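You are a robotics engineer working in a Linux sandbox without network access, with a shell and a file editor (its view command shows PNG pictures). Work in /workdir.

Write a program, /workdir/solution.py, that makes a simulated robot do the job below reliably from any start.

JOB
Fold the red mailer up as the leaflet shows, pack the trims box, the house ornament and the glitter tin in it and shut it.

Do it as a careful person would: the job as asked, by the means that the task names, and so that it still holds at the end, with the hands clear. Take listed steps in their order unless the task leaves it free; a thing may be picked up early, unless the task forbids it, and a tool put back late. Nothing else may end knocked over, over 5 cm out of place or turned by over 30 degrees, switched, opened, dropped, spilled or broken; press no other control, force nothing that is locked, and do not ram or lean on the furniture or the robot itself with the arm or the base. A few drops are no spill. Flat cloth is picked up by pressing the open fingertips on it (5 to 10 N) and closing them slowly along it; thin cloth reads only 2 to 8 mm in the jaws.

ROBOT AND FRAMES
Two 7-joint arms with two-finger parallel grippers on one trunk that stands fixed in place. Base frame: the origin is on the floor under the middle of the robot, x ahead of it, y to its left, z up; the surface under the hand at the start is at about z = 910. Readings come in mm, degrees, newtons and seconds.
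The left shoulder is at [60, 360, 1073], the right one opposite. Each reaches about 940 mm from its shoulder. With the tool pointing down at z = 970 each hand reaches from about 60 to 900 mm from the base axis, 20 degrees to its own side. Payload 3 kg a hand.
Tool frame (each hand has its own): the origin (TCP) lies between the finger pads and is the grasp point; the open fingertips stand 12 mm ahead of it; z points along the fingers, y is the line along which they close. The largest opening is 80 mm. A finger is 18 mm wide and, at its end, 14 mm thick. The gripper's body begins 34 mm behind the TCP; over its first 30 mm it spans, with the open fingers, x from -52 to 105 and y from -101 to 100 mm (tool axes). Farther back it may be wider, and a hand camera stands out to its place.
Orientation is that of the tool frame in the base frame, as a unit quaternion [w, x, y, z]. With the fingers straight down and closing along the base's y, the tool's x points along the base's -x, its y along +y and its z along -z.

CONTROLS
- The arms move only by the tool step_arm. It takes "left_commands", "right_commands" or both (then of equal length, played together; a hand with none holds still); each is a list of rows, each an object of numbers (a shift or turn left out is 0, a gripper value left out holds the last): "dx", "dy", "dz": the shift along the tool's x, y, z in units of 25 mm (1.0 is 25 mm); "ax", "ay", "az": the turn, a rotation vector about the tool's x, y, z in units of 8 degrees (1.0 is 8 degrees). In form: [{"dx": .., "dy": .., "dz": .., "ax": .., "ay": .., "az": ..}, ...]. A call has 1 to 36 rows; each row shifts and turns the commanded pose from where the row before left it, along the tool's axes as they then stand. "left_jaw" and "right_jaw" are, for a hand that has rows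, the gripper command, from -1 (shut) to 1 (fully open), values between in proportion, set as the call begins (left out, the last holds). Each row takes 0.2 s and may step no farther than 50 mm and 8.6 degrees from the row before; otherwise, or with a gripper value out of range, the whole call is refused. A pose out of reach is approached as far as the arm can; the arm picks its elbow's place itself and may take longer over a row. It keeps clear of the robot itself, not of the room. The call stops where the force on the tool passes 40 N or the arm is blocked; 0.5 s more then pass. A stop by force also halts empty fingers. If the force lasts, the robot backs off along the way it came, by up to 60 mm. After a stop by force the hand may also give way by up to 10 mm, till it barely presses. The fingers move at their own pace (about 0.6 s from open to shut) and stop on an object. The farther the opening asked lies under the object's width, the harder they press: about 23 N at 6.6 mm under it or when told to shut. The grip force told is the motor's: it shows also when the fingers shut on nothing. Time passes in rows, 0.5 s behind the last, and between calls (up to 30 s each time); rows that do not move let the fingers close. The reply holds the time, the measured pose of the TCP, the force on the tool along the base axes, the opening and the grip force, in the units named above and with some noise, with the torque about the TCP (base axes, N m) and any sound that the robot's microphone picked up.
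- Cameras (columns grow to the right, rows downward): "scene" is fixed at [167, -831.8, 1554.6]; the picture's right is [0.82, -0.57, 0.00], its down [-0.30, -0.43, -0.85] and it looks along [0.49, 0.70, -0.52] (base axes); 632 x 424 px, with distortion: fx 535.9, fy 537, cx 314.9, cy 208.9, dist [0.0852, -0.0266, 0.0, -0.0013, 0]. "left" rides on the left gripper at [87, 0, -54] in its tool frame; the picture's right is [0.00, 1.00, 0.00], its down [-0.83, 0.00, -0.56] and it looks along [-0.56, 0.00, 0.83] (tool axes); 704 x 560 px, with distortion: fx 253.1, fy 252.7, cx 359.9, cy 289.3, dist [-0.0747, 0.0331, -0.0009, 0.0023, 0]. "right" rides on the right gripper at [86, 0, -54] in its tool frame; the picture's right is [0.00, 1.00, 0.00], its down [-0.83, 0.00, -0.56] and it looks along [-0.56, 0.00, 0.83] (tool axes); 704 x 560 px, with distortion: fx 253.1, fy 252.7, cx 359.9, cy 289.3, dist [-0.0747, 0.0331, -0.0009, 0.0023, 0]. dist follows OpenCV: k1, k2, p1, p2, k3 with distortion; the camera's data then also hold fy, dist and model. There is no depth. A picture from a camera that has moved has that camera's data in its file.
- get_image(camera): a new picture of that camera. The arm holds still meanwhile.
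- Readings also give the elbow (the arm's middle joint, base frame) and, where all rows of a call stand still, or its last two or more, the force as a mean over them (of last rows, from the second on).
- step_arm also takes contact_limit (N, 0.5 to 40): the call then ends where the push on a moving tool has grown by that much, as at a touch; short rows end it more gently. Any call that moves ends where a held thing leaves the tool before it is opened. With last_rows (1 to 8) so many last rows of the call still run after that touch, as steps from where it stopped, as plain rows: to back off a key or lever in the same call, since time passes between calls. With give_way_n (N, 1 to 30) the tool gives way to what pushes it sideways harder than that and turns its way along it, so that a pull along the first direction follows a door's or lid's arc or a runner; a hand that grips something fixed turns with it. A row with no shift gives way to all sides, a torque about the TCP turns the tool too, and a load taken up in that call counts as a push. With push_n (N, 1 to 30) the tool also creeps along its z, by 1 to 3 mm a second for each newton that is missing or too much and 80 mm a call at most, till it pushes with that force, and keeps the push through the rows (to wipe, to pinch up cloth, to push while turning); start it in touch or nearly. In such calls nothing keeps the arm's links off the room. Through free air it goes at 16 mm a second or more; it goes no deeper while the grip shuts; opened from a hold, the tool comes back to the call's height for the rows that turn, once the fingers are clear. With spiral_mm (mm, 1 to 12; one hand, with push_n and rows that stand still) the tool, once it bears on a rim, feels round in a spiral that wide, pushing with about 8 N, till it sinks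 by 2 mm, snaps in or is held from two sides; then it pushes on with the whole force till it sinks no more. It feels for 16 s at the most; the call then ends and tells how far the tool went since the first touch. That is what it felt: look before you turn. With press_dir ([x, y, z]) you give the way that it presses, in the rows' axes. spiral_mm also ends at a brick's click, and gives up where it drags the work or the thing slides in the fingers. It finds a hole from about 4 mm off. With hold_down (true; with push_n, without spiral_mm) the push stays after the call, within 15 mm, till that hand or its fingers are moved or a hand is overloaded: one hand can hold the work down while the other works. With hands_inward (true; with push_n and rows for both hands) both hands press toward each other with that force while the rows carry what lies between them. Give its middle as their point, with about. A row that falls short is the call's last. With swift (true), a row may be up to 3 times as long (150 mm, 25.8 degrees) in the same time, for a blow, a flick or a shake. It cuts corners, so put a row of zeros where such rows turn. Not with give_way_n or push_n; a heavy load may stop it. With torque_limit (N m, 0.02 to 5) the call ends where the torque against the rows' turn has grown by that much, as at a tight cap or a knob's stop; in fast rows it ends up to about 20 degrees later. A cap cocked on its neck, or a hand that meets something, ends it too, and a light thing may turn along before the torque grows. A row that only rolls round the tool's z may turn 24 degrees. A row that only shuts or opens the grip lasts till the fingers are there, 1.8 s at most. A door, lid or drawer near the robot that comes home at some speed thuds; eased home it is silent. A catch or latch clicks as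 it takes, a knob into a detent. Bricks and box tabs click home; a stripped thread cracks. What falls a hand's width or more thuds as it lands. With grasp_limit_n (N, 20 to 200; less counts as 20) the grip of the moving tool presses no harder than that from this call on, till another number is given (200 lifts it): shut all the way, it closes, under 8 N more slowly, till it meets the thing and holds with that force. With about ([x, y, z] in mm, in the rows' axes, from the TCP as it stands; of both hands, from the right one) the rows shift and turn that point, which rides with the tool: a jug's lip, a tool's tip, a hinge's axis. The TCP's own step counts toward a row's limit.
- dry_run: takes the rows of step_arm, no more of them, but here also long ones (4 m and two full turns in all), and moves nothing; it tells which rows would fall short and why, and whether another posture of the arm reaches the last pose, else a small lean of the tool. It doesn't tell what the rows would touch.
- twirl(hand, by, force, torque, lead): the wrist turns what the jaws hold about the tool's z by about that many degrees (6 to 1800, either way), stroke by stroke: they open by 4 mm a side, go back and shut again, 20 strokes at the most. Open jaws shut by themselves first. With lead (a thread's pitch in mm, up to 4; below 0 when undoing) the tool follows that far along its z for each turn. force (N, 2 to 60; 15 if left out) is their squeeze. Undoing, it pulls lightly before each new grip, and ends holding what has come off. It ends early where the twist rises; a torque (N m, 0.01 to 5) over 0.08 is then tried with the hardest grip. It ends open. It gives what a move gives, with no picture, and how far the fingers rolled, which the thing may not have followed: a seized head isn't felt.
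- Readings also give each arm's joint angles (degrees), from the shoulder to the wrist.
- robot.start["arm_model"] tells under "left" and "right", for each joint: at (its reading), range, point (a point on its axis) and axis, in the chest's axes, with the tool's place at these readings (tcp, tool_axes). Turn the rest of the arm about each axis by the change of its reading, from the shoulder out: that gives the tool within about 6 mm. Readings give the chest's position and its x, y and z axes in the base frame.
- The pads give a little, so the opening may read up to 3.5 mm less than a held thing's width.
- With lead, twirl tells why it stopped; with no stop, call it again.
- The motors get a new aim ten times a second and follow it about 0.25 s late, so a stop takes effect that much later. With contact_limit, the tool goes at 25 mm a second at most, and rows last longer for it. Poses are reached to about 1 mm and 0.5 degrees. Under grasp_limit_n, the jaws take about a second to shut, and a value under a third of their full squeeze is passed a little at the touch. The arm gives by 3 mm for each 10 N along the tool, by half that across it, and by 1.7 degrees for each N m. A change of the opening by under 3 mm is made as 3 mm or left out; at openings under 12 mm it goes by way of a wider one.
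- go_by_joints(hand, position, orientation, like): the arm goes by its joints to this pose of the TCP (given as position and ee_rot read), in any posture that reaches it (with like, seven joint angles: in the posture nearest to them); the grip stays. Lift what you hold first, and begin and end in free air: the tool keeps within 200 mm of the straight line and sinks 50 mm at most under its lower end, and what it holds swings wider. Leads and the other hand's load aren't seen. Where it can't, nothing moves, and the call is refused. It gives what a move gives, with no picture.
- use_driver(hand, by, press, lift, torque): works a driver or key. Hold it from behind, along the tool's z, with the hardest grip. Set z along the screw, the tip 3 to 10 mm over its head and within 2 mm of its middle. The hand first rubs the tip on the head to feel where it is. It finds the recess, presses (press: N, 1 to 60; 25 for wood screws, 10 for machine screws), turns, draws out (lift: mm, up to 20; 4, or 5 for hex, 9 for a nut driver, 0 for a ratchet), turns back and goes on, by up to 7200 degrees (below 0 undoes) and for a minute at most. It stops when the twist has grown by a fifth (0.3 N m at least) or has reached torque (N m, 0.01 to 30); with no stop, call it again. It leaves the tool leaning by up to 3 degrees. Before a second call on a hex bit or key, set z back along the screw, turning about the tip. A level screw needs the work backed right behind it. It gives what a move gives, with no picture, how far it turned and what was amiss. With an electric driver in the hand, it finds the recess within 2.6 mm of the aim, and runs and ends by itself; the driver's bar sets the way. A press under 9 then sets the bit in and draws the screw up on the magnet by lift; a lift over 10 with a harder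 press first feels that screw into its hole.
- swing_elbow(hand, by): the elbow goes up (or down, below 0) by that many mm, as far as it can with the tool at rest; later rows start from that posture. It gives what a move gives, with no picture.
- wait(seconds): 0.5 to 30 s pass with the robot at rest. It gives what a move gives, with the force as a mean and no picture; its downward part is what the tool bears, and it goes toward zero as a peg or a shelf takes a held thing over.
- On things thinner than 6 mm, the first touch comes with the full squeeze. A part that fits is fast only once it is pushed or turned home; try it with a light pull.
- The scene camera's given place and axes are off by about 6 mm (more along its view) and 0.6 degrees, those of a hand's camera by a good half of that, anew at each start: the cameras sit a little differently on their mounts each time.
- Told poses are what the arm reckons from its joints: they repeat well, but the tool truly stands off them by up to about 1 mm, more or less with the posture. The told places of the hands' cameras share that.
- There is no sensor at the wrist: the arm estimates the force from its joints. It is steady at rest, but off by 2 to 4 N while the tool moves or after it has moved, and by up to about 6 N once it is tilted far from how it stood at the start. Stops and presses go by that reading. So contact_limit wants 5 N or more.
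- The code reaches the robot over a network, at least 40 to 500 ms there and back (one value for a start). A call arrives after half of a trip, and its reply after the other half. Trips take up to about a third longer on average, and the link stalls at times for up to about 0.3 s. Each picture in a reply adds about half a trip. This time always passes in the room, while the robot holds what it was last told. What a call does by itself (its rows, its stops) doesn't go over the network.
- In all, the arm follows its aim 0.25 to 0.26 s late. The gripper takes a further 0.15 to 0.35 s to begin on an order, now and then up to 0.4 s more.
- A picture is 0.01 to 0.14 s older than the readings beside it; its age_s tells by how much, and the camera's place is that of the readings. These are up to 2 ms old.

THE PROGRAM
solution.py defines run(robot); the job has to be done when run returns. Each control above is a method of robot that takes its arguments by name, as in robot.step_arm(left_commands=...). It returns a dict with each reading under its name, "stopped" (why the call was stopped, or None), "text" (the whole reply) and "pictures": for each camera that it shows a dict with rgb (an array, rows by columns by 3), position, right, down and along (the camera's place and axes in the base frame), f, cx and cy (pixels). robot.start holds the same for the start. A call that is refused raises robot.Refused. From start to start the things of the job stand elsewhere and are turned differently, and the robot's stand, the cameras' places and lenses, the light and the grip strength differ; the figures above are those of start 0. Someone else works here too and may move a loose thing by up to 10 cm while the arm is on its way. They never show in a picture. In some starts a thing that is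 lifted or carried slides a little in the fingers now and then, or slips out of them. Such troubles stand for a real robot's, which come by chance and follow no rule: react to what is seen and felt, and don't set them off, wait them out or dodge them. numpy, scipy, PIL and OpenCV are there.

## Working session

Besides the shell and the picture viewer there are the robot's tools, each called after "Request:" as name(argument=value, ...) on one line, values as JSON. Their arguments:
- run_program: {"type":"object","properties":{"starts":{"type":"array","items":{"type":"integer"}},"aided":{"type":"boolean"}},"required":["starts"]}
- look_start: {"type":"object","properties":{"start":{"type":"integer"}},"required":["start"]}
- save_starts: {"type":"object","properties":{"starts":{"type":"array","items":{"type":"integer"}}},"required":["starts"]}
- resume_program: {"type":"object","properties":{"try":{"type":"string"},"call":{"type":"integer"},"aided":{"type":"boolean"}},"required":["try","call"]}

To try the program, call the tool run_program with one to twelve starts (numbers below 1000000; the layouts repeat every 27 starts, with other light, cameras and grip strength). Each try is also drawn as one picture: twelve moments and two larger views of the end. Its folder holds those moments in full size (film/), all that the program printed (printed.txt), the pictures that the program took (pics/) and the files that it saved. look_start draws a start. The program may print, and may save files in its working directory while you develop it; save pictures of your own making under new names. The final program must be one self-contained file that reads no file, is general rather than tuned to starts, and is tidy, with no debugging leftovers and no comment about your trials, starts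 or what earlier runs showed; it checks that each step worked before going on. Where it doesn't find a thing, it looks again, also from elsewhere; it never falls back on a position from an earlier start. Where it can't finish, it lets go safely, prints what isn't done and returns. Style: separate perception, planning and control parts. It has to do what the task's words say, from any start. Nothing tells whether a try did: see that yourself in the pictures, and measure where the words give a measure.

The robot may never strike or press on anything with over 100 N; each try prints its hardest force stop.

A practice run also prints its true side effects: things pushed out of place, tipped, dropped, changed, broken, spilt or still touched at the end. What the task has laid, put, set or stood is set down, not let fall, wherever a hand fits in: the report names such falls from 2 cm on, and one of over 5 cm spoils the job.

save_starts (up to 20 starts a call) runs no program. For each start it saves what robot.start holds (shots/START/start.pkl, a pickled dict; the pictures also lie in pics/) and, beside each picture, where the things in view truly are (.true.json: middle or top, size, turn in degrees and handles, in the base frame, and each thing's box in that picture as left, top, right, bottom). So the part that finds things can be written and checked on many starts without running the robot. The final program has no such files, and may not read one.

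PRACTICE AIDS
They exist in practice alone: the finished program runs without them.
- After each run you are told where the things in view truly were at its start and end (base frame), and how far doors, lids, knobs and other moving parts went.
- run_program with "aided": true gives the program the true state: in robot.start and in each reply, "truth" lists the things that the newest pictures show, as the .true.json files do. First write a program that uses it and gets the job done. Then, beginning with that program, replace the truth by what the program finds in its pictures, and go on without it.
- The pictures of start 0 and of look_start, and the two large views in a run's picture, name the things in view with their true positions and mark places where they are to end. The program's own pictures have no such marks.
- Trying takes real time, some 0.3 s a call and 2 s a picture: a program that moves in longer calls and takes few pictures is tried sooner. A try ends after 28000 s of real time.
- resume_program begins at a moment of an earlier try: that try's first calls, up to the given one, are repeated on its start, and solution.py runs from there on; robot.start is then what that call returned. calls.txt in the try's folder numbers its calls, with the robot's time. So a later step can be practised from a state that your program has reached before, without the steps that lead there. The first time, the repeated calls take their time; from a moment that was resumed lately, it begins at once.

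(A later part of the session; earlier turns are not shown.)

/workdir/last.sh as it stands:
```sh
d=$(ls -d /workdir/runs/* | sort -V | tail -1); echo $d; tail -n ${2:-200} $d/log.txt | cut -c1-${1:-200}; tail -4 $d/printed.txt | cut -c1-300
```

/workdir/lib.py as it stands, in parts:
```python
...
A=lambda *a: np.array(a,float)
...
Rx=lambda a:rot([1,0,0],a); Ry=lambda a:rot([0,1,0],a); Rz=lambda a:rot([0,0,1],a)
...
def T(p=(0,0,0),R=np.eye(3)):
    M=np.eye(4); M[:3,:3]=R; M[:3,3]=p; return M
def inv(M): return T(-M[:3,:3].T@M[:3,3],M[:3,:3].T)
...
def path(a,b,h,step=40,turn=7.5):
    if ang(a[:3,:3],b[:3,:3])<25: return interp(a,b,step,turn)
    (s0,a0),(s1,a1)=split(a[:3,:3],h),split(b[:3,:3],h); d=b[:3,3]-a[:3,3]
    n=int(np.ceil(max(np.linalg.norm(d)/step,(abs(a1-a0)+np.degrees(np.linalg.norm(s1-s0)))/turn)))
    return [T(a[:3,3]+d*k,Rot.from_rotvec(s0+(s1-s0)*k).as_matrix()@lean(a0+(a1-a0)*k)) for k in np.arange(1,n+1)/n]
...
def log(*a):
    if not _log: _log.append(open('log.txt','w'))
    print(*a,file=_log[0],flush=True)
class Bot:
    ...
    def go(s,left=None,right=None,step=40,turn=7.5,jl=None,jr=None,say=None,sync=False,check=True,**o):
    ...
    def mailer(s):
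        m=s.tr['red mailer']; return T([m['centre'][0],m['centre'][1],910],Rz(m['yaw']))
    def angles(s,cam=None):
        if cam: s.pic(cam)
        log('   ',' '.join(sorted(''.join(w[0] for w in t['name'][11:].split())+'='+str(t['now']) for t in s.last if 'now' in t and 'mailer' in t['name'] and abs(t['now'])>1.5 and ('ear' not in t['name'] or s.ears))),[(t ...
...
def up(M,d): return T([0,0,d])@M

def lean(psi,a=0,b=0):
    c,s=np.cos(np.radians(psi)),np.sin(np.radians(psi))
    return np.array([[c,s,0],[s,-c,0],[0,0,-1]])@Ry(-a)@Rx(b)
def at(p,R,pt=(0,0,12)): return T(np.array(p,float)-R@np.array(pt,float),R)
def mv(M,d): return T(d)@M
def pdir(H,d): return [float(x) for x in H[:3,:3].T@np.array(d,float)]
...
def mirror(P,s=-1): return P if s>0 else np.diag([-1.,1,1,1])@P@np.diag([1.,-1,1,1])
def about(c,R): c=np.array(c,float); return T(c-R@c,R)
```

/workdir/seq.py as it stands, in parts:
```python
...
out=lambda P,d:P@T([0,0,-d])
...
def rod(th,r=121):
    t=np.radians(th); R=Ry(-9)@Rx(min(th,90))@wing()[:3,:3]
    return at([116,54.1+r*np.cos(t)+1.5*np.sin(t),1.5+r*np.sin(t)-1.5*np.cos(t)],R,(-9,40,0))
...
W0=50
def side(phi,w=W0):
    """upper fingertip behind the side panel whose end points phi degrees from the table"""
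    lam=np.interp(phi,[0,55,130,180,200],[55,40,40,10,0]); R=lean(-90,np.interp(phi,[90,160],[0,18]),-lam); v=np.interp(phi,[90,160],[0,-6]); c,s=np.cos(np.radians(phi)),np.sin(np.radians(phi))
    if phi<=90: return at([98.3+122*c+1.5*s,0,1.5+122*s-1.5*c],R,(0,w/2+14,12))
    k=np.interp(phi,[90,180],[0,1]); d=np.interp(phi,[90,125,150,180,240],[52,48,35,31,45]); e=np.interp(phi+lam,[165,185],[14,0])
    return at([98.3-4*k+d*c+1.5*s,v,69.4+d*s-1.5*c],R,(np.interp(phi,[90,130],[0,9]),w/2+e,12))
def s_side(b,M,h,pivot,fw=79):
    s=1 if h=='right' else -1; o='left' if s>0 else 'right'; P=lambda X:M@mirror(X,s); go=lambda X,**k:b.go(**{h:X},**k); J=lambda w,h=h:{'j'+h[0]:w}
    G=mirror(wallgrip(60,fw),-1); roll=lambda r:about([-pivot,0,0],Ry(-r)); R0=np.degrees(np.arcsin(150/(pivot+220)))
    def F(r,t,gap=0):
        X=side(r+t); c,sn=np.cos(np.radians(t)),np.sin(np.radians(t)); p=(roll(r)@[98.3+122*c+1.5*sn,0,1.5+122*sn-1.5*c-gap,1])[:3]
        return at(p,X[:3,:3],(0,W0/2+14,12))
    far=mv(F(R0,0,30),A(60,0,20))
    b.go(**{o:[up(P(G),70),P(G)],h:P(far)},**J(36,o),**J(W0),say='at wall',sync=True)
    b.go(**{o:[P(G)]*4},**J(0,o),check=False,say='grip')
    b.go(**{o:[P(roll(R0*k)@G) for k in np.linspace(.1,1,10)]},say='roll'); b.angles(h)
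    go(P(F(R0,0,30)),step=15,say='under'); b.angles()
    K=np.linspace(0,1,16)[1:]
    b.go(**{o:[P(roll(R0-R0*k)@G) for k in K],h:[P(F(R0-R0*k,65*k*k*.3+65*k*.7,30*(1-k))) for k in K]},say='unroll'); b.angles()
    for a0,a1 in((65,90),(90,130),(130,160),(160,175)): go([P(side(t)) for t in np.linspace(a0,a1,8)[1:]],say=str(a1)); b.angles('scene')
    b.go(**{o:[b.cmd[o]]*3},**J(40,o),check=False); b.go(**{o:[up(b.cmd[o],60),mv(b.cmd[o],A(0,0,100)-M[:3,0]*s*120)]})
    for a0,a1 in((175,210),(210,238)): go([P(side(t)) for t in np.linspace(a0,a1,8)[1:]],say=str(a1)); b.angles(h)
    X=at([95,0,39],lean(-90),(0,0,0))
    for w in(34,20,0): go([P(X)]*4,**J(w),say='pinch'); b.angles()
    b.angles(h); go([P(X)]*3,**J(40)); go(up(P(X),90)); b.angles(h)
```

Request:
resume_program(try="050_start2", call=267, aided=true)

```text
start 2: the program ran to its end; ended at 449 s after 8 calls; force stops 0; side effects: mailer left dust is still touched; mailer right roll is still touched; picture: runs/051_start2/film.png
truly, at the start (base frame, mm): red mailer middle [630.0, 126.0, 911.0], turned -92.0 degrees; trims box middle [798.0, -95.0, 919.0], turned 25.0 degrees; red mailer inside top [634.0, 126.0, 913.0], turned -92.0 degrees; house ornament middle [500.0, -160.0, 919.0], turned -166.0 degrees; glitter tin middle [640.0, -185.0, 919.0], turned -36.0 degrees; red door gable middle [502.0, -350.0, 975.0], turned -135.0 degrees; window wall middle [442.0, -290.0, 949.0], turned -135.0 degrees; window wall middle [472.0, -320.0, 949.0], turned -135.0 degrees; snowy tree middle [565.0, -257.0, 957.0], turned -90.0 degrees; blue window gable middle [531.0, -380.0, 975.0], turned -135.0 degrees; red mailer left front ear middle [546.0, 248.0, 911.0], turned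 to -0.0 degrees (shut 90.0, open 0.0); red mailer front wall middle [542.0, 129.0, 911.0], turned to 0.0 degrees (shut 90.0, open 0.0); snowy tree middle [618.0, -310.0, 957.0], turned -90.0 degrees; red mailer left outer wall middle [633.0, 259.0, 911.0], turned to -0.0 degrees (shut 90.0, open 0.0); wall holder middle [487.0, -335.0, 919.0], turned -135.0 degrees; red mailer left wall top middle [634.0, 296.0, 911.0], turned to 0.0 degrees (shut 90.0, open 0.0)
truly, at the end (base frame, mm): red mailer middle [571.0, 122.0, 911.0], turned -88.0 degrees; trims box middle [798.0, -95.0, 919.0], turned 25.0 degrees; red mailer inside top [575.0, 122.0, 913.0], turned -88.0 degrees; house ornament middle [500.0, -160.0, 919.0], turned -166.0 degrees; glitter tin middle [640.0, -185.0, 919.0], turned -36.0 degrees; red mailer right inner wall middle [575.0, 31.0, 948.0], turned to 108.9 degrees (shut 90.0, open 0.0); red mailer right outer wall middle [575.0, 23.0, 946.0], turned to 89.9 degrees (shut 90.0, open 0.0); red mailer right wall top middle [575.0, 27.0, 981.0], turned to 69.6 degrees (shut 90.0, open 0.0); red mailer right back ear middle [608.0, 28.0, 946.0], turned to 89.5 degrees (shut 90.0, open 0.0); red mailer right front ear middle [540.0, 25.0, 947.0], turned to 89.5 degrees (shut 90.0, open 0.0); red mailer left lid wing middle [630.0, 236.0, 1031.0], turned to 1.2 degrees (shut 90.0, open 0.0); red mailer left back ear middle [602.0, 228.0, 946.0], turned to 63.7 degrees (shut 90.0, open 0.0); red mailer right lid wing middle [639.0, 12.0, 1031.0], turned to 0.3 degrees (shut 90.0, open 0.0); red mailer back wall middle [628.0, 124.0, 946.0], turned to 85.3 degrees (shut 90.0, open 0.0); red mailer front wall middle [512.0, 119.0, 945.0], turned to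 81.8 degrees (shut 90.0, open 0.0); red mailer left front ear middle [532.0, 222.0, 947.0], turned to 74.4 degrees (shut 90.0, open 0.0)
truly, parts that move: red mailer left front ear turns from 90 (shut) to 0 (open) degrees: -0 at the start, -0 to 74.5 on the way, 74.4 at the end; red mailer front wall turns from 90 (shut) to 0 (open) degrees: 0 at the start, 0 to 81.8 on the way, 81.8 at the end; red mailer left outer wall turns from 90 (shut) to 0 (open) degrees: -0 at the start, -0 to -0 on the way, -0 at the end; red mailer left wall top turns from 90 (shut) to 0 (open) degrees: 0 at the start, 0 to 0 on the way, 0 at the end; red mailer right inner wall turns from 90 (shut) to 0 (open) degrees: 105.8 at the start, 105.8 to 110.2 on the way, 108.9 at the end; red mailer right outer wall turns from 90 (shut) to 0 (open) degrees: 89.7 at the start, 89.7 to 90.4 on the way, 89.9 at the end; red mailer right wall top turns from 90 (shut) to 0 (open) degrees: 70 at the start, 69 to 70 on the way, 69.6 at the end; red mailer right back ear turns from 90 (shut) to 0 (open) degrees: 89.5 at the start, 89.5 to 90 on the way, 89.5 at the end
```

```bash
cd /workdir; bash last.sh 200 60
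```

```text
/workdir/runs/051_start2
#1 t=429.9 w14.0 r p[575.8  26.8 955. ] e[0.  1.1 0.3] 0.3 F[-2.4 -1.7 15.9] w14.0 
    bw=85.7 fw=81.8 riw=109.8 row=90.4 rwt=69.0 [([571.0, 121.0, 911.0], -88.0, 0)]
0.0
#2 t=432.5 w10.5 r p[575.9  26.8 955. ] e[0.1 1.1 0.3] 0.2 F[-2.4 -1.5 16.1] w10.1 
    bw=85.6 fw=81.8 riw=109.8 row=90.3 rwt=69.0 [([571.0, 122.0, 911.0], -88.0, 0)]
0.6
#3 t=435.0 w14.0 r p[576.   26.6 955.1] e[0.2 0.9 0.4] 0.4 F[-0.2  0.5 14.1] w14.3 
    bw=85.5 fw=81.8 riw=109.4 row=90.0 rwt=69.3 [([571.0, 122.0, 911.0], -88.0, 0)]
0.1
#4 t=437.9 w9.7 r p[576.   26.8 955. ] e[0.2 1.1 0.3] 0.5 F[-1.  -0.5 14.8] w10.3 
    bw=85.5 fw=81.8 riw=109.4 row=90.1 rwt=69.3 [([571.0, 122.0, 911.0], -88.0, 0)]
0.7
#5 t=440.4 w14.0 r p[576.   26.9 955. ] e[0.2 1.2 0.3] 0.4 F[ 0.8 -0.9 16.2] w14.5 
    bw=85.4 fw=81.8 riw=109.4 row=90.3 rwt=69.2 [([571.0, 122.0, 911.0], -88.0, 0)]
0.0
#6 t=443.4 w9.0 r p[576.1  26.7 955.1] e[0.3 1.  0.4] 0.4 F[ 1.1 -1.1 14.8] w10.1 
    bw=85.3 fw=81.8 riw=109.4 row=90.0 rwt=69.2 [([571.0, 122.0, 911.0], -88.0, 0)]
3.6
#7 t=445.9 w14.0 r p[576.  27. 955.] e[0.2 1.3 0.3] 0.3 F[ 1.1 -0.6 16.3] w14.0 
    bw=85.3 fw=81.8 riw=109.4 row=90.3 rwt=69.1 [([571.0, 122.0, 911.0], -88.0, 0)]
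0.0
#8 t=448.9 w20.0 r p[576.1  26.6 955.1] e[0.3 0.9 0.4] 0.5 F[ 0.7  1.1 14.1] w20.0 
    bw=85.3 fw=81.8 riw=108.9 row=89.9 rwt=69.6 [([571.0, 122.0, 911.0], -88.0, 0)]
0.0
```

```bash
cd /workdir
cat > solution.py <<'E'
import sys; sys.path.insert(0,'/workdir')
from seq import *
def run(robot):
    b=Bot(robot); M=T([593,124,910],Rz(-87.6)); h='right'; P=lambda X:M@X; go=lambda X,**k:b.go(right=X,**k)
    G=b.cmd['left']; b.go(left=M@about([0,-54.1,1.5],Rx(-11))@inv(M)@G,step=3,say='upright'); b.angles()
    for a0,a1 in((65,90),(90,130),(130,160)): go([P(side(t)) for t in np.linspace(a0,a1,8)[1:]],say=str(a1)); b.angles()
    b.go(left=[b.cmd['left']]*3,jl=30,check=False); b.go(left=[up(b.cmd['left'],60),mv(b.cmd['left'],A(0,120,100))]); b.angles('left')
    R=lambda t:M@mirror(rod(t))
    b.go(left=out(R(50),90),jl=80); b.go(left=R(50),step=15)
    b.go(left=[R(t) for t in np.linspace(50,92,16)[1:]],say='lid'); b.angles('right')
    for a0,a1 in((160,200),(200,236)): go([P(side(t)) for t in np.linspace(a0,a1,10)[1:]],say=str(a1)); b.angles()
    X=lambda w,z=47:at([100.5-w/2,-6,z],lean(-90,18),(0,0,0))
    for w in(40,30,20): go([b.cmd[h]]*2,jr=w,check=False); go([P(X(w))]*2,say='w'); b.angles()
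    go([b.cmd[h]]*2,jr=14,check=False); go([P(X(14))]*2,say='w'); b.angles(); X=P(X(11))
    go([X]*3,jr=10.5,check=False,say='10.5'); b.angles()
    for w in(10.5,9,14,20):
        go([X]*8,jr=w,say='w%.1f'%w,check=False,push_n=12,press_dir=pdir(X,[0,0,-1])); b.angles()
    go(up(X,5)); b.angles('right')
E
python3 mock.py /workdir/runs/044_start2/st044.pkl
```

```text
ok 26 calls
```

Request:
resume_program(try="044_start2", call=187, aided=true)

```text
start 2: the program ran to its end; ended at 392 s after 45 calls; force stops 1, the hardest at 40 N; side effects: mailer left dust is still touched; mailer right inner is still touched; mailer right roll is still touched; picture: runs/052_start2/film.png
truly, at the start (base frame, mm): red mailer middle [630.0, 126.0, 911.0], turned -92.0 degrees; trims box middle [798.0, -95.0, 919.0], turned 25.0 degrees; red mailer inside top [634.0, 126.0, 913.0], turned -92.0 degrees; house ornament middle [500.0, -160.0, 919.0], turned -166.0 degrees; glitter tin middle [640.0, -185.0, 919.0], turned -36.0 degrees; red door gable middle [502.0, -350.0, 975.0], turned -135.0 degrees; window wall middle [442.0, -290.0, 949.0], turned -135.0 degrees; window wall middle [472.0, -320.0, 949.0], turned -135.0 degrees; snowy tree middle [565.0, -257.0, 957.0], turned -90.0 degrees; blue window gable middle [531.0, -380.0, 975.0], turned -135.0 degrees; red mailer left front ear middle [546.0, 248.0, 911.0], turned to -0.0 degrees (shut 90.0, open 0.0); red mailer front wall middle [542.0, 129.0, 911.0], turned to 0.0 degrees (shut 90.0, open 0.0); snowy tree middle [618.0, -310.0, 957.0], turned -90.0 degrees; red mailer left outer wall middle [633.0, 259.0, 911.0], turned to -0.0 degrees (shut 90.0, open 0.0); wall holder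 middle [487.0, -335.0, 919.0], turned -135.0 degrees; red mailer left wall top middle [634.0, 296.0, 911.0], turned to 0.0 degrees (shut 90.0, open 0.0)
truly, at the end (base frame, mm): red mailer middle [585.0, 120.0, 911.0], turned -87.0 degrees; trims box middle [798.0, -95.0, 919.0], turned 25.0 degrees; house ornament middle [500.0, -160.0, 919.0], turned -166.0 degrees; glitter tin middle [640.0, -185.0, 919.0], turned -36.0 degrees; red mailer right inner wall middle [590.0, 35.0, 948.0], turned to 85.0 degrees (shut 90.0, open 0.0); red mailer right outer wall middle [590.0, 22.0, 946.0], turned to 89.1 degrees (shut 90.0, open 0.0); red mailer right wall top middle [590.0, 25.0, 980.0], turned to 82.7 degrees (shut 90.0, open 0.0); red mailer right back ear middle [622.0, 27.0, 945.0], turned to 89.4 degrees (shut 90.0, open 0.0); red mailer right front ear middle [556.0, 24.0, 947.0], turned to 89.3 degrees (shut 90.0, open 0.0); red mailer left lid wing middle [638.0, 235.0, 1032.0], turned to 1.2 degrees (shut 90.0, open 0.0); red mailer left back ear middle [614.0, 227.0, 945.0], turned to 63.7 degrees (shut 90.0, open 0.0); red mailer right lid wing middle [650.0, 11.0, 1032.0], turned to 0.3 degrees (shut 90.0, open 0.0); red mailer back wall middle [641.0, 123.0, 946.0], turned to 87.1 degrees (shut 90.0, open 0.0); red mailer front wall middle [528.0, 117.0, 945.0], turned to 83.5 degrees (shut 90.0, open 0.0); red mailer left front ear middle [546.0, 220.0, 946.0], turned to 74.4 degrees (shut 90.0, open 0.0); red mailer lid middle [644.0, 123.0, 1032.0], turned to 1.4 degrees (shut 90.0, open 0.0)
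truly, parts that move: red mailer left front ear turns from 90 (shut) to 0 (open) degrees: -0 at the start, -9.6 to 131.9 on the way, 74.4 at the end; red mailer front wall turns from 90 (shut) to 0 (open) degrees: 0 at the start, 0 to 139.7 on the way, 83.5 at the end; red mailer left outer wall turns from 90 (shut) to 0 (open) degrees: -0 at the start, -7.8 to 6.3 on the way, 0.6 at the end; red mailer left wall top turns from 90 (shut) to 0 (open) degrees: 0 at the start, -0.6 to 3.5 on the way, 1.1 at the end; red mailer right front ear turns from 90 (shut) to 0 (open) degrees: -0 at the start, -9.6 to 128.1 on the way, 89.3 at the end; red mailer right outer wall turns from 90 (shut) to 0 (open) degrees: -0 at the start, -4.1 to 90.4 on the way, 89.1 at the end; red mailer right wall top turns from 90 (shut) to 0 (open) degrees: 0 at the start, -0.9 to 92.2 on the way, 82.7 at the end; red mailer back wall turns from 90 (shut) to 0 (open) degrees: -0 at the start, -0.3 to 88.8 on the way, 87.1 at the end
```

```bash
cd /workdir; bash last.sh 200 60
```

```text
/workdir/runs/052_start2
#2 t=322.4 upright l p[536.3 180.6 945.6] e[ 0.1 -0.3  0. ] 0.1 F[-2.6  3.6  6.7] w2.8 
    bw=61.9 fw=90.0 riw=6.3 row=58.2 rwt=7.1 [([592.0, 124.0, 912.0], -88.0, 0)]
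#4 t=325.1 90 r p[ 599.1  -13.5 1017.7] e[ 0.3 -0.2  0.1] 0.0 F[0.5 0.7 2.1] w49.7 
    fw=90.1 riw=5.9 row=85.1 rwt=6.7 [([592.0, 124.0, 912.0], -88.0, 0)]
#6 t=327.9 130 r p[ 605.5   20.1 1003.3] e[ 0.3 -0.9 -0. ] 0.6 F[-1.4 -1.3  2. ] w49.5 
    fw=90.1 riw=13.5 row=90.4 rwt=29.5 [([593.0, 124.0, 912.0], -87.0, 0)]
#8 t=330.8 160 r p[599.8  29.3 997.6] e[ 0.6 -1.2  1.6] 0.1 F[2.3 0.1 4.6] w49.7 
    bw=61.9 fw=90.2 riw=19.5 row=90.3 rwt=53.4 [([592.0, 123.0, 911.0], -88.0, 0)]
    bw=61.9 fw=85.6 riw=17.0 row=90.0 rwt=56.9 [([592.0, 124.0, 911.0], -88.0, 0)]
#20 t=354.5 lid l p[ 600.1  237.7 1040.3] e[ 0.5 -0.5 -0.9] 0.2 F[ 1.  -0.2  0.2] w80.0 
    bw=88.8 l=1.7 riw=15.0 row=90.3 rwt=59.9 [([589.0, 122.0, 912.0], -87.0, 0)]
#23 t=358.4 200 r p[595.6  37.8 983.8] e[ 0.2 -1.   1. ] 0.3 F[1.  0.5 3.4] w49.7 
    bw=88.8 riw=21.7 row=90.3 rwt=88.0 [([589.0, 121.0, 911.0], -87.0, 0)]
#25 t=361.6 236 r p[595.5  30.  958.4] e[-0.3 -0.6  0.5] 0.4 F[0.4 3.3 2. ] w49.9 
    bw=88.5 fw=83.8 riw=54.1 row=90.0 rwt=91.0 [([588.0, 121.0, 911.0], -87.0, 0)]
#28 t=364.9 w r p[590.3  42.1 957.6] e[-0.1 -1.2  0.6] 0.4 F[-0.5 -1.8  1.6] w40.7 
    bw=87.4 fw=84.1 riw=49.0 row=90.3 rwt=90.8 [([586.0, 122.0, 912.0], -87.0, 0)]
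#31 t=368.6 w r p[590.8  37.5 957.3] e[ 0.2 -0.8  0.3] 0.5 F[-1.2 -0.7  0.2] w29.9 STOP stopped in row 2 (right hand): the held thing left the tool; the commanded pose is now the measured one
    bw=87.9 fw=84.2 riw=59.2 row=90.3 rwt=91.8 [([587.0, 123.0, 912.0], -88.0, 0)]
#34 t=372.0 w r p[590.8  33.1 957.4] e[ 0.  -0.2  0.4] 0.2 F[-0.6  1.6 -0.2] w21.2 
    bw=88.0 fw=84.3 riw=70.0 row=90.2 rwt=92.2 [([587.0, 122.0, 912.0], -88.0, 0)]
#37 t=376.2 w r p[590.2  31.3 958.3] e[-0.7  1.   1.3] 0.5 F[0.  2.2 2.8] w17.9 
    bw=87.9 fw=84.0 riw=82.7 row=89.9 rwt=83.5 [([586.0, 122.0, 911.0], -88.0, 0)]
#38 t=378.2 10.5 r p[590.3  29.5 958.8] e[-0.7  0.7  1.8] 0.5 F[-1.9  1.6  4.5] w14.5 
    bw=87.7 fw=83.8 riw=96.5 row=90.3 rwt=74.2 [([586.0, 122.0, 911.0], -88.0, 0)]
#39 t=380.8 w10.5 r p[590.4  29.5 958.8] e[-0.6  0.7  1.8] 0.5 F[-4.1 -0.3 13.5] w14.5 
    bw=87.8 fw=83.8 riw=97.0 row=90.3 rwt=73.8 [([586.0, 122.0, 911.0], -88.0, 0)]
#40 t=383.4 w9.0 r p[590.8  28.7 958.5] e[-0.2 -0.1  1.5] 0.4 F[-2.  -0.7 11.7] w12.2 
    bw=87.8 fw=83.8 riw=105.0 row=90.3 rwt=69.7 [([586.0, 122.0, 911.0], -88.0, 0)]
#41 t=386.0 w14.0 r p[590.   29.6 953.3] e[-1.   0.8 -3.7] 0.5 F[-1.7  1.6 10.3] w18.4 
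    bw=87.5 fw=83.6 riw=84.2 row=89.1 rwt=83.2 [([586.0, 121.0, 911.0], -87.0, 0)]
#42 t=388.6 w20.0 r p[590.   29.5 953.2] e[-1.   0.7 -3.8] 0.4 F[-3.3 -0.3 12.2] w20.2 
    bw=87.4 fw=83.6 riw=84.1 row=89.1 rwt=83.4 [([586.0, 121.0, 911.0], -87.0, 0)]
    bw=87.1 fw=83.5 riw=85.0 row=89.1 rwt=82.7 [([585.0, 120.0, 911.0], -87.0, 0)]
```

```bash
cd /workdir; cat > solution.py <<'E'
import sys; sys.path.insert(0,'/workdir')
from seq import *
def run(robot):
    b=Bot(robot); M=T([586,122,910],Rz(-88)); h='right'; P=lambda X:M@X; go=lambda X,**k:b.go(right=X,**k)
    X=lambda z=47:P(at([95,-6,z],lean(-90,18),(0,0,0)))
    go([X(49)]*2); go([X(49)]*4,jr=0,check=False,say='pinch'); b.angles()
    for z in(46,42,38,35): go([X(z)]*3,check=False,say=str(z)); b.angles()
    for w in(8,10,13): go([b.cmd[h]]*4,jr=w,check=False,say='w%d'%w); b.angles()
    go([X(38)]*3,check=False,say='press'); b.angles()
    go([X(48)]*3,jr=24,check=False,say='free'); b.angles('right')
E

```

```text
(no output)
```

Request:
resume_program(try="052_start2", call=221, aided=true)

```text
start 2: the program ran to its end; ended at 393 s after 13 calls; force stops 0; side effects: none; picture: runs/053_start2/film.png
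truly, at the start (base frame, mm): red mailer middle [630.0, 126.0, 911.0], turned -92.0 degrees; trims box middle [798.0, -95.0, 919.0], turned 25.0 degrees; red mailer inside top [634.0, 126.0, 913.0], turned -92.0 degrees; house ornament middle [500.0, -160.0, 919.0], turned -166.0 degrees; glitter tin middle [640.0, -185.0, 919.0], turned -36.0 degrees; red door gable middle [502.0, -350.0, 975.0], turned -135.0 degrees; window wall middle [442.0, -290.0, 949.0], turned -135.0 degrees; window wall middle [472.0, -320.0, 949.0], turned -135.0 degrees; snowy tree middle [565.0, -257.0, 957.0], turned -90.0 degrees; blue window gable middle [531.0, -380.0, 975.0], turned -135.0 degrees; red mailer left front ear middle [546.0, 248.0, 911.0], turned to -0.0 degrees (shut 90.0, open 0.0); red mailer front wall middle [542.0, 129.0, 911.0], turned to 0.0 degrees (shut 90.0, open 0.0); snowy tree middle [618.0, -310.0, 957.0], turned -90.0 degrees; red mailer left outer wall middle [633.0, 259.0, 911.0], turned to -0.0 degrees (shut 90.0, open 0.0); wall holder middle [487.0, -335.0, 919.0], turned -135.0 degrees; red mailer left wall top middle [634.0, 296.0, 911.0], turned to 0.0 degrees (shut 90.0, open 0.0)
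truly, at the end (base frame, mm): red mailer middle [578.0, 122.0, 911.0], turned -88.0 degrees; trims box middle [798.0, -95.0, 919.0], turned 25.0 degrees; house ornament middle [500.0, -160.0, 919.0], turned -166.0 degrees; glitter tin middle [640.0, -185.0, 919.0], turned -36.0 degrees; red mailer right inner wall middle [582.0, 32.0, 948.0], turned to 104.9 degrees (shut 90.0, open 0.0); red mailer right outer wall middle [582.0, 23.0, 946.0], turned to 89.6 degrees (shut 90.0, open 0.0); red mailer right wall top middle [582.0, 26.0, 981.0], turned to 70.5 degrees (shut 90.0, open 0.0); red mailer right back ear middle [616.0, 28.0, 946.0], turned to 89.4 degrees (shut 90.0, open 0.0); red mailer right front ear middle [548.0, 25.0, 947.0], turned to 89.4 degrees (shut 90.0, open 0.0); red mailer left lid wing middle [637.0, 236.0, 1031.0], turned to 1.4 degrees (shut 90.0, open 0.0); red mailer left back ear middle [610.0, 228.0, 946.0], turned to 63.7 degrees (shut 90.0, open 0.0); red mailer right lid wing middle [647.0, 12.0, 1031.0], turned to 0.3 degrees (shut 90.0, open 0.0); red mailer back wall middle [636.0, 124.0, 946.0], turned to 84.6 degrees (shut 90.0, open 0.0); red mailer front wall middle [521.0, 119.0, 945.0], turned to 83.5 degrees (shut 90.0, open 0.0); red mailer left front ear middle [539.0, 221.0, 946.0], turned to 74.4 degrees (shut 90.0, open 0.0); red mailer lid middle [643.0, 124.0, 1032.0], turned to 1.1 degrees (shut 90.0, open 0.0)
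truly, parts that move: red mailer left front ear turns from 90 (shut) to 0 (open) degrees: -0 at the start, -0 to 74.7 on the way, 74.4 at the end; red mailer front wall turns from 90 (shut) to 0 (open) degrees: 0 at the start, 0 to 90.2 on the way, 83.5 at the end; red mailer left outer wall turns from 90 (shut) to 0 (open) degrees: -0 at the start, -0 to 0.7 on the way, 0.6 at the end; red mailer left wall top turns from 90 (shut) to 0 (open) degrees: 0 at the start, 0 to 1.1 on the way, 1.1 at the end; red mailer right inner wall turns from 90 (shut) to 0 (open) degrees: 6.8 at the start, 5.9 to 111 on the way, 104.9 at the end; red mailer right wall top turns from 90 (shut) to 0 (open) degrees: 7.8 at the start, 6.6 to 92.3 on the way, 70.5 at the end; red mailer right outer wall turns from 90 (shut) to 0 (open) degrees: 57.4 at the start, 57.4 to 90.4 on the way, 89.6 at the end; red mailer right front ear turns from 90 (shut) to 0 (open) degrees: 80.1 at the start, 80.1 to 90 on the way, 89.4 at the end
```

```bash
cd /workdir; bash last.sh 200 60
```

```text
/workdir/runs/053_start2
#3 t=376.0 pinch r p[583.   27.4 958.9] e[-0.3  0.6 -0.1] 1.1 F[0.6 2.7 2.7] w17.0 
    bw=85.1 fw=84.2 riw=84.5 row=90.0 rwt=82.2 [([579.0, 119.0, 912.0], -88.0, 0)]
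#4 t=377.5 46 r p[583.2  27.2 958.4] e[-0.1  0.4  2.4] 1.2 F[-0.9  2.   5.5] w16.8 
    bw=85.1 fw=84.2 riw=85.6 row=90.1 rwt=81.3 [([579.0, 119.0, 911.0], -88.0, 0)]
#5 t=379.0 42 r p[583.2  27.2 958.4] e[-0.1  0.4  6.4] 1.2 F[-1.6  2.  13.7] w16.8 
    bw=85.1 fw=84.2 riw=86.6 row=90.3 rwt=80.5 [([579.0, 119.0, 911.0], -88.0, 0)]
#6 t=380.6 38 r p[583.3  27.3 958.4] e[-0.   0.5 10.4] 1.0 F[-5.4 -1.9 21.3] w16.6 
    bw=85.1 fw=84.2 riw=87.5 row=90.4 rwt=79.8 [([579.0, 119.0, 911.0], -88.0, 0)]
#7 t=382.2 35 r p[583.3  27.2 958.4] e[-0.   0.4 13.4] 1.0 F[-4.5 -0.9 26.7] w16.3 
    bw=85.1 fw=84.2 riw=88.4 row=90.3 rwt=79.2 [([579.0, 119.0, 911.0], -88.0, 0)]
#8 t=384.8 w8 r p[582.9  26.6 959.1] e[-0.4 -0.2 14.1] 1.4 F[0.  1.3 1.2] w9.2 
    bw=84.9 fw=83.7 riw=111.0 row=90.0 rwt=69.0 [([579.0, 123.0, 913.0], -88.0, 1)]
#9 t=387.0 w10 r p[582.9  26.9 959.4] e[-0.4  0.1 14.4] 1.5 F[-0.5  1.6  0.7] w12.4 
    bw=84.5 fw=83.6 riw=102.2 row=89.5 rwt=71.8 [([578.0, 121.0, 912.0], -87.0, 0)]
#10 t=388.8 w13 r p[582.9  26.9 959.4] e[-0.4  0.1 14.4] 1.4 F[-0.5  1.5  0.7] w12.4 
    bw=84.5 fw=83.6 riw=102.4 row=89.5 rwt=71.7 [([578.0, 121.0, 912.0], -87.0, 0)]
#11 t=391.1 press r p[583.9  27.7 954.8] e[0.6 0.9 6.8] 0.5 F[ 0.3  0.6 13.5] w13.3 
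    bw=84.6 fw=83.5 riw=104.5 row=89.6 rwt=70.9 [([578.0, 122.0, 911.0], -88.0, 0)]
#12 t=392.6 free r p[583.3  26.8 957.6] e[-0.  -0.  -0.4] 0.3 F[0.4 0.9 0.2] w24.4 
    bw=84.6 fw=83.5 riw=104.9 row=89.6 rwt=70.5 [([578.0, 122.0, 911.0], -88.0, 0)]
```

```bash
cd /workdir; cat > solution.py <<'E'
import sys; sys.path.insert(0,'/workdir')
from seq import *
def run(robot):
    b=Bot(robot); M=T([579,123,910],Rz(-88)); h='right'; P=lambda X:M@X; go=lambda X,**k:b.go(right=X,**k)
    X=b.cmd[h]; log(b.s['right_finger_force'])
    for z in(3,6,9,12,15): go([up(X,-z)]*3,check=False,say=str(z)); b.angles(); log(b.s['right_finger_force'])
    go([up(X,-3)]*4,check=False); go([up(X,-3)]*3,jr=24,check=False,say='free'); b.angles('right')
E

```

```text
(no output)
```

Request:
resume_program(try="053_start2", call=229, aided=true)

```text
start 2: the program crashed; ended at 393 s after 5 calls; force stops 1, the hardest at 44 N; side effects: mailer right side is still touched; mailer right inner is still touched; mailer left dust is still touched; mailer right roll is still touched; picture: runs/054_start2/film.png
truly, at the start (base frame, mm): red mailer middle [630.0, 126.0, 911.0], turned -92.0 degrees; trims box middle [798.0, -95.0, 919.0], turned 25.0 degrees; red mailer inside top [634.0, 126.0, 913.0], turned -92.0 degrees; house ornament middle [500.0, -160.0, 919.0], turned -166.0 degrees; glitter tin middle [640.0, -185.0, 919.0], turned -36.0 degrees; red door gable middle [502.0, -350.0, 975.0], turned -135.0 degrees; window wall middle [442.0, -290.0, 949.0], turned -135.0 degrees; window wall middle [472.0, -320.0, 949.0], turned -135.0 degrees; snowy tree middle [565.0, -257.0, 957.0], turned -90.0 degrees; blue window gable middle [531.0, -380.0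, 975.0], turned -135.0 degrees; red mailer left front ear middle [546.0, 248.0, 911.0], turned to -0.0 degrees (shut 90.0, open 0.0); red mailer front wall middle [542.0, 129.0, 911.0], turned to 0.0 degrees (shut 90.0, open 0.0); snowy tree middle [618.0, -310.0, 957.0], turned -90.0 degrees; red mailer left outer wall middle [633.0, 259.0, 911.0], turned to -0.0 degrees (shut 90.0, open 0.0); wall holder middle [487.0, -335.0, 919.0], turned -135.0 degrees; red mailer left wall top middle [634.0, 296.0, 911.0], turned to 0.0 degrees (shut 90.0, open 0.0)
truly, at the end (base frame, mm): red mailer middle [582.0, 123.0, 912.0], turned -88.0 degrees; trims box middle [798.0, -95.0, 919.0], turned 25.0 degrees; red mailer inside top [586.0, 123.0, 913.0], turned -88.0 degrees; house ornament middle [500.0, -160.0, 919.0], turned -166.0 degrees; glitter tin middle [640.0, -185.0, 919.0], turned -36.0 degrees; red mailer right inner wall middle [585.0, 31.0, 946.0], turned to 90.4 degrees (shut 90.0, open 0.0); red mailer right outer wall middle [585.0, 25.0, 946.0], turned to 89.6 degrees (shut 90.0, open 0.0); red mailer right wall top middle [585.0, 28.0, 980.0], turned to 90.0 degrees (shut 90.0, open 0.0); red mailer right back ear middle [616.0, 29.0, 945.0], turned to 89.5 degrees (shut 90.0, open 0.0); red mailer right front ear middle [553.0, 27.0, 945.0], turned to 89.5 degrees (shut 90.0, open 0.0); red mailer left lid wing middle [637.0, 237.0, 1033.0], turned to 0.3 degrees (shut 90.0, open 0.0); red mailer left back ear middle [612.0, 230.0, 946.0], turned to 63.7 degrees (shut 90.0, open 0.0); red mailer right lid wing middle [644.0, 13.0, 1032.0], turned to 0.3 degrees (shut 90.0, open 0.0); red mailer left front ear middle [546.0, 223.0, 946.0], turned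 to 74.4 degrees (shut 90.0, open 0.0); red mailer back wall middle [637.0, 125.0, 946.0], turned to 87.5 degrees (shut 90.0, open 0.0); red mailer front wall middle [526.0, 121.0, 946.0], turned to 87.6 degrees (shut 90.0, open 0.0)
truly, parts that move: red mailer left front ear turns from 90 (shut) to 0 (open) degrees: -0 at the start, -0 to 74.5 on the way, 74.4 at the end; red mailer front wall turns from 90 (shut) to 0 (open) degrees: 0 at the start, 0 to 87.6 on the way, 87.6 at the end; red mailer left outer wall turns from 90 (shut) to 0 (open) degrees: -0 at the start, -0 to -0 on the way, -0 at the end; red mailer left wall top turns from 90 (shut) to 0 (open) degrees: 0 at the start, 0 to 0 on the way, 0 at the end; red mailer right inner wall turns from 90 (shut) to 0 (open) degrees: 70 at the start, 70 to 111 on the way, 90.4 at the end; red mailer right outer wall turns from 90 (shut) to 0 (open) degrees: 90.2 at the start, 89.6 to 90.4 on the way, 89.6 at the end; red mailer right wall top turns from 90 (shut) to 0 (open) degrees: 92.2 at the start, 69 to 92.3 on the way, 90 at the end; red mailer right back ear turns from 90 (shut) to 0 (open) degrees: 89.8 at the start, 89.5 to 90 on the way, 89.5 at the end
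Traceback (most recent call last):
  File "solution.py", line 6, in run
    for z in(3,6,9,12,15): go([up(X,-z)]*3,check=False,say=str(z)); b.angles(); log(b.s['right_finger_force'])
                           ~~^^^^^^^^^^^^^^^^^^^^^^^^^^^^^^^^^^^^^
  File "solution.py", line 4, in <lambda>
    b=Bot(robot); M=T([579,123,910],Rz(-88)); h='right'; P=lambda X:M@X; go=lambda X,**k:b.go(right=X,**k)
                                                                                         ~~~~^^^^^^^^^^^^^
  File "/workdir/lib.py", line 69, in go
    if s.s['stopped'] and 'contact_limit' not in o and 'held thing' not in s.s['stopped']: raise RuntimeError(s.s['stopped'])
                                                                                           ^^^^^^^^^^^^^^^^^^^^^^^^^^^^^^^^^^
RuntimeError: stopped in row 2 (right hand): the force on the tool passed its limit at 44 N (the readings are from after the stop); the commanded pose is now the measured one
```

```bash
cd /workdir; bash last.sh 200 60
```

```text
/workdir/runs/054_start2
5.6
#1 t=386.3 3 r p[583.5  27.7 952.9] e[ 0.5  1.4 -3.1] 0.8 F[-3.4 -2.8 21.1] w9.7  heard: click, click
    bw=86.4 fw=87.3 riw=92.1 row=90.1 rwt=88.3 [([579.0, 123.0, 912.0], -88.0, 1)]
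5.9
#2 t=387.9 6 r p[583.6  27.7 952.6] e[ 0.6  1.4 -0.4] 0.7 F[-4.9 -2.4 26. ] w9.7 
    bw=86.7 fw=87.5 riw=90.4 row=89.9 rwt=90.0 [([579.0, 123.0, 912.0], -88.0, 1)]
6.4
#3 t=389.5 9 r p[583.7  27.8 952.6] e[0.7 1.5 2.6] 0.7 F[-5.9 -3.3 31.7] w9.7 
    bw=86.8 fw=87.6 riw=90.4 row=90.0 rwt=90.0 [([579.0, 123.0, 912.0], -88.0, 1)]
6.1
#4 t=391.0 12 r p[583.9  27.9 952.5] e[0.9 1.6 5.5] 0.7 F[-6.8 -4.6 37.2] w9.7 
    bw=86.9 fw=87.6 riw=90.4 row=90.0 rwt=90.0 [([579.0, 123.0, 912.0], -88.0, 1)]
6.3
#5 t=392.3 15 r p[586.   27.7 952.6] e[3.  1.4 8.6] 0.8 F[ 0.3 -0.8  5. ] w9.7 STOP stopped in row 2 (right hand): the force on the tool passed its limit at 44 N (the readings are from after the stop)
  File "/workdir/lib.py", line 69, in go
    if s.s['stopped'] and 'contact_limit' not in o and 'held thing' not in s.s['stopped']: raise RuntimeError(s.s['stopped'])
                                                                                           ^^^^^^^^^^^^^^^^^^^^^^^^^^^^^^^^^^
RuntimeError: stopped in row 2 (right hand): the force on the tool passed its limit at 44 N (the readings are from after the stop); the commanded pose is now the measured one
```

```bash
cd /workdir
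python3 - <<'E'
s=open('seq.py').read()
i=s.index('def s_side')
s=s[:i]+'''def s_raise(b,M,h,pivot,G):
    """holder (other hand) already grips at base-frame pose G"""
    s=1 if h=='right' else -1; o='left' if s>0 else 'right'; P=lambda X:M@mirror(X,s); go=lambda X,**k:b.go(**{h:X},**k); J=lambda w,h=h:{'j'+h[0]:w}
    roll=lambda r:about([-pivot,0,0],Ry(-r)); R0=np.degrees(np.arcsin(140/(pivot+220))); H=lambda r:M@about([-pivot*s,0,0],Ry(-r*s))@inv(M)@G
    def F(r,t,gap=0):
        X=side(r+t); c,sn=np.cos(np.radians(t)),np.sin(np.radians(t)); p=(roll(r)@[98.3+122*c+1.5*sn,0,1.5+122*sn-1.5*c-gap,1])[:3]
        return at(p,X[:3,:3],(0,W0/2+14,12))
    go(P(mv(F(R0,0,30),A(60,0,20))),**J(W0),sync=True)
    b.go(**{o:[H(R0*k) for k in np.linspace(.1,1,10)]},say='roll'); b.angles(h)
    go(P(F(R0,0,30)),step=15,say='under')
    K=np.linspace(0,1,16)[1:]
    b.go(**{o:[H(R0-R0*k) for k in K],h:[P(F(R0-R0*k,65*k*k*.3+65*k*.7,30*(1-k))) for k in K]},say='unroll'); b.angles()
    go([P(side(t)) for t in np.r_[68:160:4,160]],say='160'); b.angles()
def s_lock(b,M,h):
    s=1 if h=='right' else -1; P=lambda X:M@mirror(X,s); go=lambda X,**k:b.go(**{h:X},**k); J=lambda w,h=h:{'j'+h[0]:w}; wd=lambda:b.s[h+'_gripper_width']
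    go([P(side(t)) for t in np.r_[164:237:4]],say='236'); b.angles()
    X=lambda w,z=49:P(at([100.5-w/2,-2,z],lean(-90,18),(0,0,0)))
    for w in(38,26): go([X(w)]*3,**J(w),check=False); b.angles()
    go([X(14)]*3,**J(18),check=False); b.angles()
    for i in range(8):
        go([X(11)]*4,**J(7.5),check=False,say='pinch'); b.angles()
        if wd()<9.7: break
        go([X(11)]*2,**J(wd()+5),check=False)
    for z in(42,37,33):
        go([X(11,z)]*3,check=False,say='press'); b.angles()
        if 'click' in b.s['text']: break
    go([X(11,43)]*3,check=False,say='ease'); b.angles()
'''
open('seq.py','w').write(s)
E
cat > solution.py <<'E'
import sys; sys.path.insert(0,'/workdir')
from seq import *
def run(robot):
    b=Bot(robot); M=T([579,123,910],Rz(-88)); log(b.s.keys())
    b.go(left=mv(b.cmd['left'],A(0,90,0)),right=up(b.cmd['right'],6),sync=True); b.go(right=[b.cmd['right']]*3,jr=0); b.angles('right'); M=b.mailer()
    s_raise(b,M,'left',100,b.cmd['right'])
    b.go(right=[b.cmd['right']]*3,jr=30,check=False); b.go(right=[b.cmd['right']@T([0,0,-60]),mv(b.cmd['right'],A(-20,-150,120))]); b.angles('right')
    s_lock(b,M,'left'); b.go(left=[b.cmd['left']]*3,jl=30,check=False); b.go(left=b.cmd['left']@T([0,0,-120])); b.angles('left'); b.angles('scene')
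E
python3 mock.py /workdir/runs/054_start2/st002.pkl
```

```text
ok 20 calls
```

Request:
resume_program(try="054_start2", call=231, aided=true)

```text
start 2: the program crashed; ended at 435 s after 28 calls; force stops 1, the hardest at 43 N; side effects: mailer left front ear is still touched; mailer left back ear is still touched; picture: runs/055_start2/film.png
truly, at the start (base frame, mm): red mailer middle [630.0, 126.0, 911.0], turned -92.0 degrees; trims box middle [798.0, -95.0, 919.0], turned 25.0 degrees; red mailer inside top [634.0, 126.0, 913.0], turned -92.0 degrees; house ornament middle [500.0, -160.0, 919.0], turned -166.0 degrees; glitter tin middle [640.0, -185.0, 919.0], turned -36.0 degrees; red door gable middle [502.0, -350.0, 975.0], turned -135.0 degrees; window wall middle [442.0, -290.0, 949.0], turned -135.0 degrees; window wall middle [472.0, -320.0, 949.0], turned -135.0 degrees; snowy tree middle [565.0, -257.0, 957.0], turned -90.0 degrees; blue window gable middle [531.0, -380.0, 975.0], turned -135.0 degrees; red mailer left front ear middle [546.0, 248.0, 911.0], turned to -0.0 degrees (shut 90.0, open 0.0); red mailer front wall middle [542.0, 129.0, 911.0], turned to 0.0 degrees (shut 90.0, open 0.0); snowy tree middle [618.0, -310.0, 957.0], turned -90.0 degrees; red mailer left outer wall middle [633.0, 259.0, 911.0], turned to -0.0 degrees (shut 90.0, open 0.0); wall holder middle [487.0, -335.0, 919.0], turned -135.0 degrees; red mailer left wall top middle [634.0, 296.0, 911.0], turned to 0.0 degrees (shut 90.0, open 0.0)
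truly, at the end (base frame, mm): red mailer middle [580.0, 129.0, 912.0], turned -86.0 degrees; trims box middle [798.0, -95.0, 919.0], turned 25.0 degrees; red mailer inside top [584.0, 129.0, 913.0], turned -86.0 degrees; house ornament middle [500.0, -160.0, 919.0], turned -166.0 degrees; glitter tin middle [640.0, -185.0, 919.0], turned -36.0 degrees; red mailer left back ear middle [603.0, 226.0, 944.0], turned to 88.4 degrees (shut 90.0, open 0.0); red mailer left front ear middle [542.0, 228.0, 945.0], turned to 74.8 degrees (shut 90.0, open 0.0); red mailer left outer wall middle [572.0, 261.0, 912.0], turned to 0.7 degrees (shut 90.0, open 0.0); red mailer left lid wing middle [625.0, 244.0, 1032.0], turned to -0.6 degrees (shut 90.0, open 0.0); red mailer left inner wall middle [569.0, 305.0, 951.0], turned to 0.2 degrees (shut 90.0, open 0.0); red mailer left wall top middle [569.0, 296.0, 916.0], turned to 74.8 degrees (shut 90.0, open 0.0); red mailer back wall middle [633.0, 132.0, 946.0], turned to 91.1 degrees (shut 90.0, open 0.0); red mailer front wall middle [525.0, 125.0, 945.0], turned to 87.9 degrees (shut 90.0, open 0.0); red mailer lid middle [632.0, 132.0, 1032.0], turned to 0.2 degrees (shut 90.0, open 0.0); red mailer right lid wing middle [639.0, 20.0, 1032.0], turned to 0.3 degrees (shut 90.0, open 0.0); red mailer tuck flap middle [630.0, 132.0, 1115.0], turned to -0.0 degrees (shut 90.0, open 0.0)
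truly, parts that move: red mailer left front ear turns from 90 (shut) to 0 (open) degrees: -0 at the start, -0 to 74.9 on the way, 74.8 at the end; red mailer front wall turns from 90 (shut) to 0 (open) degrees: 0 at the start, 0 to 87.9 on the way, 87.9 at the end; red mailer left outer wall turns from 90 (shut) to 0 (open) degrees: -0 at the start, -0.1 to 6.3 on the way, 0.7 at the end; red mailer left wall top turns from 90 (shut) to 0 (open) degrees: 0 at the start, 0 to 130.2 on the way, 74.8 at the end; red mailer right inner wall turns from 90 (shut) to 0 (open) degrees: 111 at the start, 90.2 to 111 on the way, 90.2 at the end; red mailer right outer wall turns from 90 (shut) to 0 (open) degrees: 90 at the start, 89.6 to 90.1 on the way, 89.6 at the end; red mailer right wall top turns from 90 (shut) to 0 (open) degrees: 69 at the start, 69 to 92 on the way, 90.7 at the end; red mailer right back ear turns from 90 (shut) to 0 (open) degrees: 89.5 at the start, 89.5 to 89.6 on the way, 89.5 at the end
Traceback (most recent call last):
  File "solution.py", line 8, in run
    s_lock(b,M,'left'); b.go(left=[b.cmd['left']]*3,jl=30,check=False); b.go(left=b.cmd['left']@T([0,0,-120])); b.angles('left'); b.angles('scene')
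    ~~~~~~^^^^^^^^^^^^
  File "/workdir/seq.py", line 115, in s_lock
    go([X(11,z)]*3,check=False,say='press'); b.angles()
    ~~^^^^^^^^^^^^^^^^^^^^^^^^^^^^^^^^^^^^^
  File "/workdir/seq.py", line 105, in <lambda>
    s=1 if h=='right' else -1; P=lambda X:M@mirror(X,s); go=lambda X,**k:b.go(**{h:X},**k); J=lambda w,h=h:{'j'+h[0]:w}; wd=lambda:b.s[h+'_gripper_width']
                                                                         ~~~~^^^^^^^^^^^^^
  File "/workdir/lib.py", line 69, in go
    if s.s['stopped'] and 'contact_limit' not in o and 'held thing' not in s.s['stopped']: raise RuntimeError(s.s['stopped'])
                                                                                           ^^^^^^^^^^^^^^^^^^^^^^^^^^^^^^^^^^
RuntimeError: stopped in row 2 (left hand): the force on the tool passed its limit at 43 N (the readings are from after the stop); the commanded pose is now the measured one
```

```bash
cd /workdir; bash last.sh 200 60
```

```text
/workdir/runs/055_start2
dict_keys(['stopped', 'text', 't', 'left_position', 'left_ee_rot', 'left_force', 'left_mean force', 'left_wrist_torque', 'left_gripper_width', 'left_finger_force', 'left_joint angles', 'left_elbow', '
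    bw=87.4 fw=87.6 riw=90.4 row=89.7 rwt=90.0 [([579.0, 123.0, 912.0], -88.0, 0)]
#9 t=400.7 roll r p[584.8   9.1 949.4] e[ 0.4  0.8 -0.8] 0.1 F[-1.1  4.8 11.6] w9.2 
    bw=87.5 fw=87.7 row=89.6 rwt=90.4 [([580.0, 113.0, 955.0], -88.0, 27)]
#12 t=403.8 under l p[ 571.2  358.6 1001.6] e[ 0.4 -0.4 -0.6] 0.3 F[-1.3  0.6 -0.5] w49.9 
#14 t=408.3 unroll l p[ 572.2  311.4 1005.5] e[-0.2 -0.3 -0.1] 0.5 F[-1.6  1.1 -1.4] w50.1 r p[585.6  28.1 952.5] e[ 1.9  0.7 -0.1] 0.4 F[ 0.8  1.2 14.8] w9.2 
    bw=86.9 liw=4.5 low=6.3 lwt=49.1 row=89.6 rwt=92.0 [([581.0, 125.0, 914.0], -88.0, 2)]
#16 t=414.5 160 l p[577.4 217.  996.1] e[-0.6  0.3  0.1] 0.2 F[-2.7  1.2 -1.2] w50.1 
    bw=87.1 liw=7.8 low=3.1 lwt=123.5 row=89.6 rwt=91.9 [([581.0, 125.0, 913.0], -88.0, 1)]
    bw=87.4 fw=87.8 liw=6.9 lwt=121.9 [([581.0, 122.0, 911.0], -88.0, 0)]
#22 t=425.4 236 l p[574.9 210.4 972.1] e[ 0.3 -5.9 14.2] 1.4 F[ -1.9 -11.6  26.7] w48.1 
    bw=89.2 fw=87.8 liw=8.8 lwt=130.2 [([577.0, 133.0, 911.0], -86.0, 0)]
    bw=91.2 fw=87.8 lwt=75.1 rwt=90.7 [([577.0, 132.0, 911.0], -87.0, 0)]
    bw=91.2 fw=87.9 lwt=75.0 [([578.0, 132.0, 912.0], -87.0, 1)]
    bw=91.2 fw=87.9 low=2.5 lwt=75.0 [([578.0, 132.0, 914.0], -87.0, 1)]
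#26 t=432.0 pinch l p[573.4 216.3 971.3] e[-0.3 -1.6 12.3] 1.4 F[-10.6  -2.1  25.4] w6.7 
    bw=91.2 fw=87.9 lwt=74.9 [([578.0, 132.0, 911.0], -87.0, 0)]
#27 t=433.5 press l p[573.7 216.2 970. ] e[ 0.  -1.7 18. ] 2.0 F[-10.3  -2.   37.9] w6.9 
    bw=91.2 fw=87.9 lwt=74.9 [([578.0, 132.0, 911.0], -87.0, 0)]
#28 t=434.7 press l p[573.4 217.7 968.6] e[-0.3 -0.2 21.6] 1.9 F[-0.2  0.4  5.8] w6.9 STOP stopped in row 2 (left hand): the force on the tool passed its limit at 43 N (the readings are from after the
  File "/workdir/lib.py", line 69, in go
    if s.s['stopped'] and 'contact_limit' not in o and 'held thing' not in s.s['stopped']: raise RuntimeError(s.s['stopped'])
                                                                                           ^^^^^^^^^^^^^^^^^^^^^^^^^^^^^^^^^^
RuntimeError: stopped in row 2 (left hand): the force on the tool passed its limit at 43 N (the readings are from after the stop); the commanded pose is now the measured one
```

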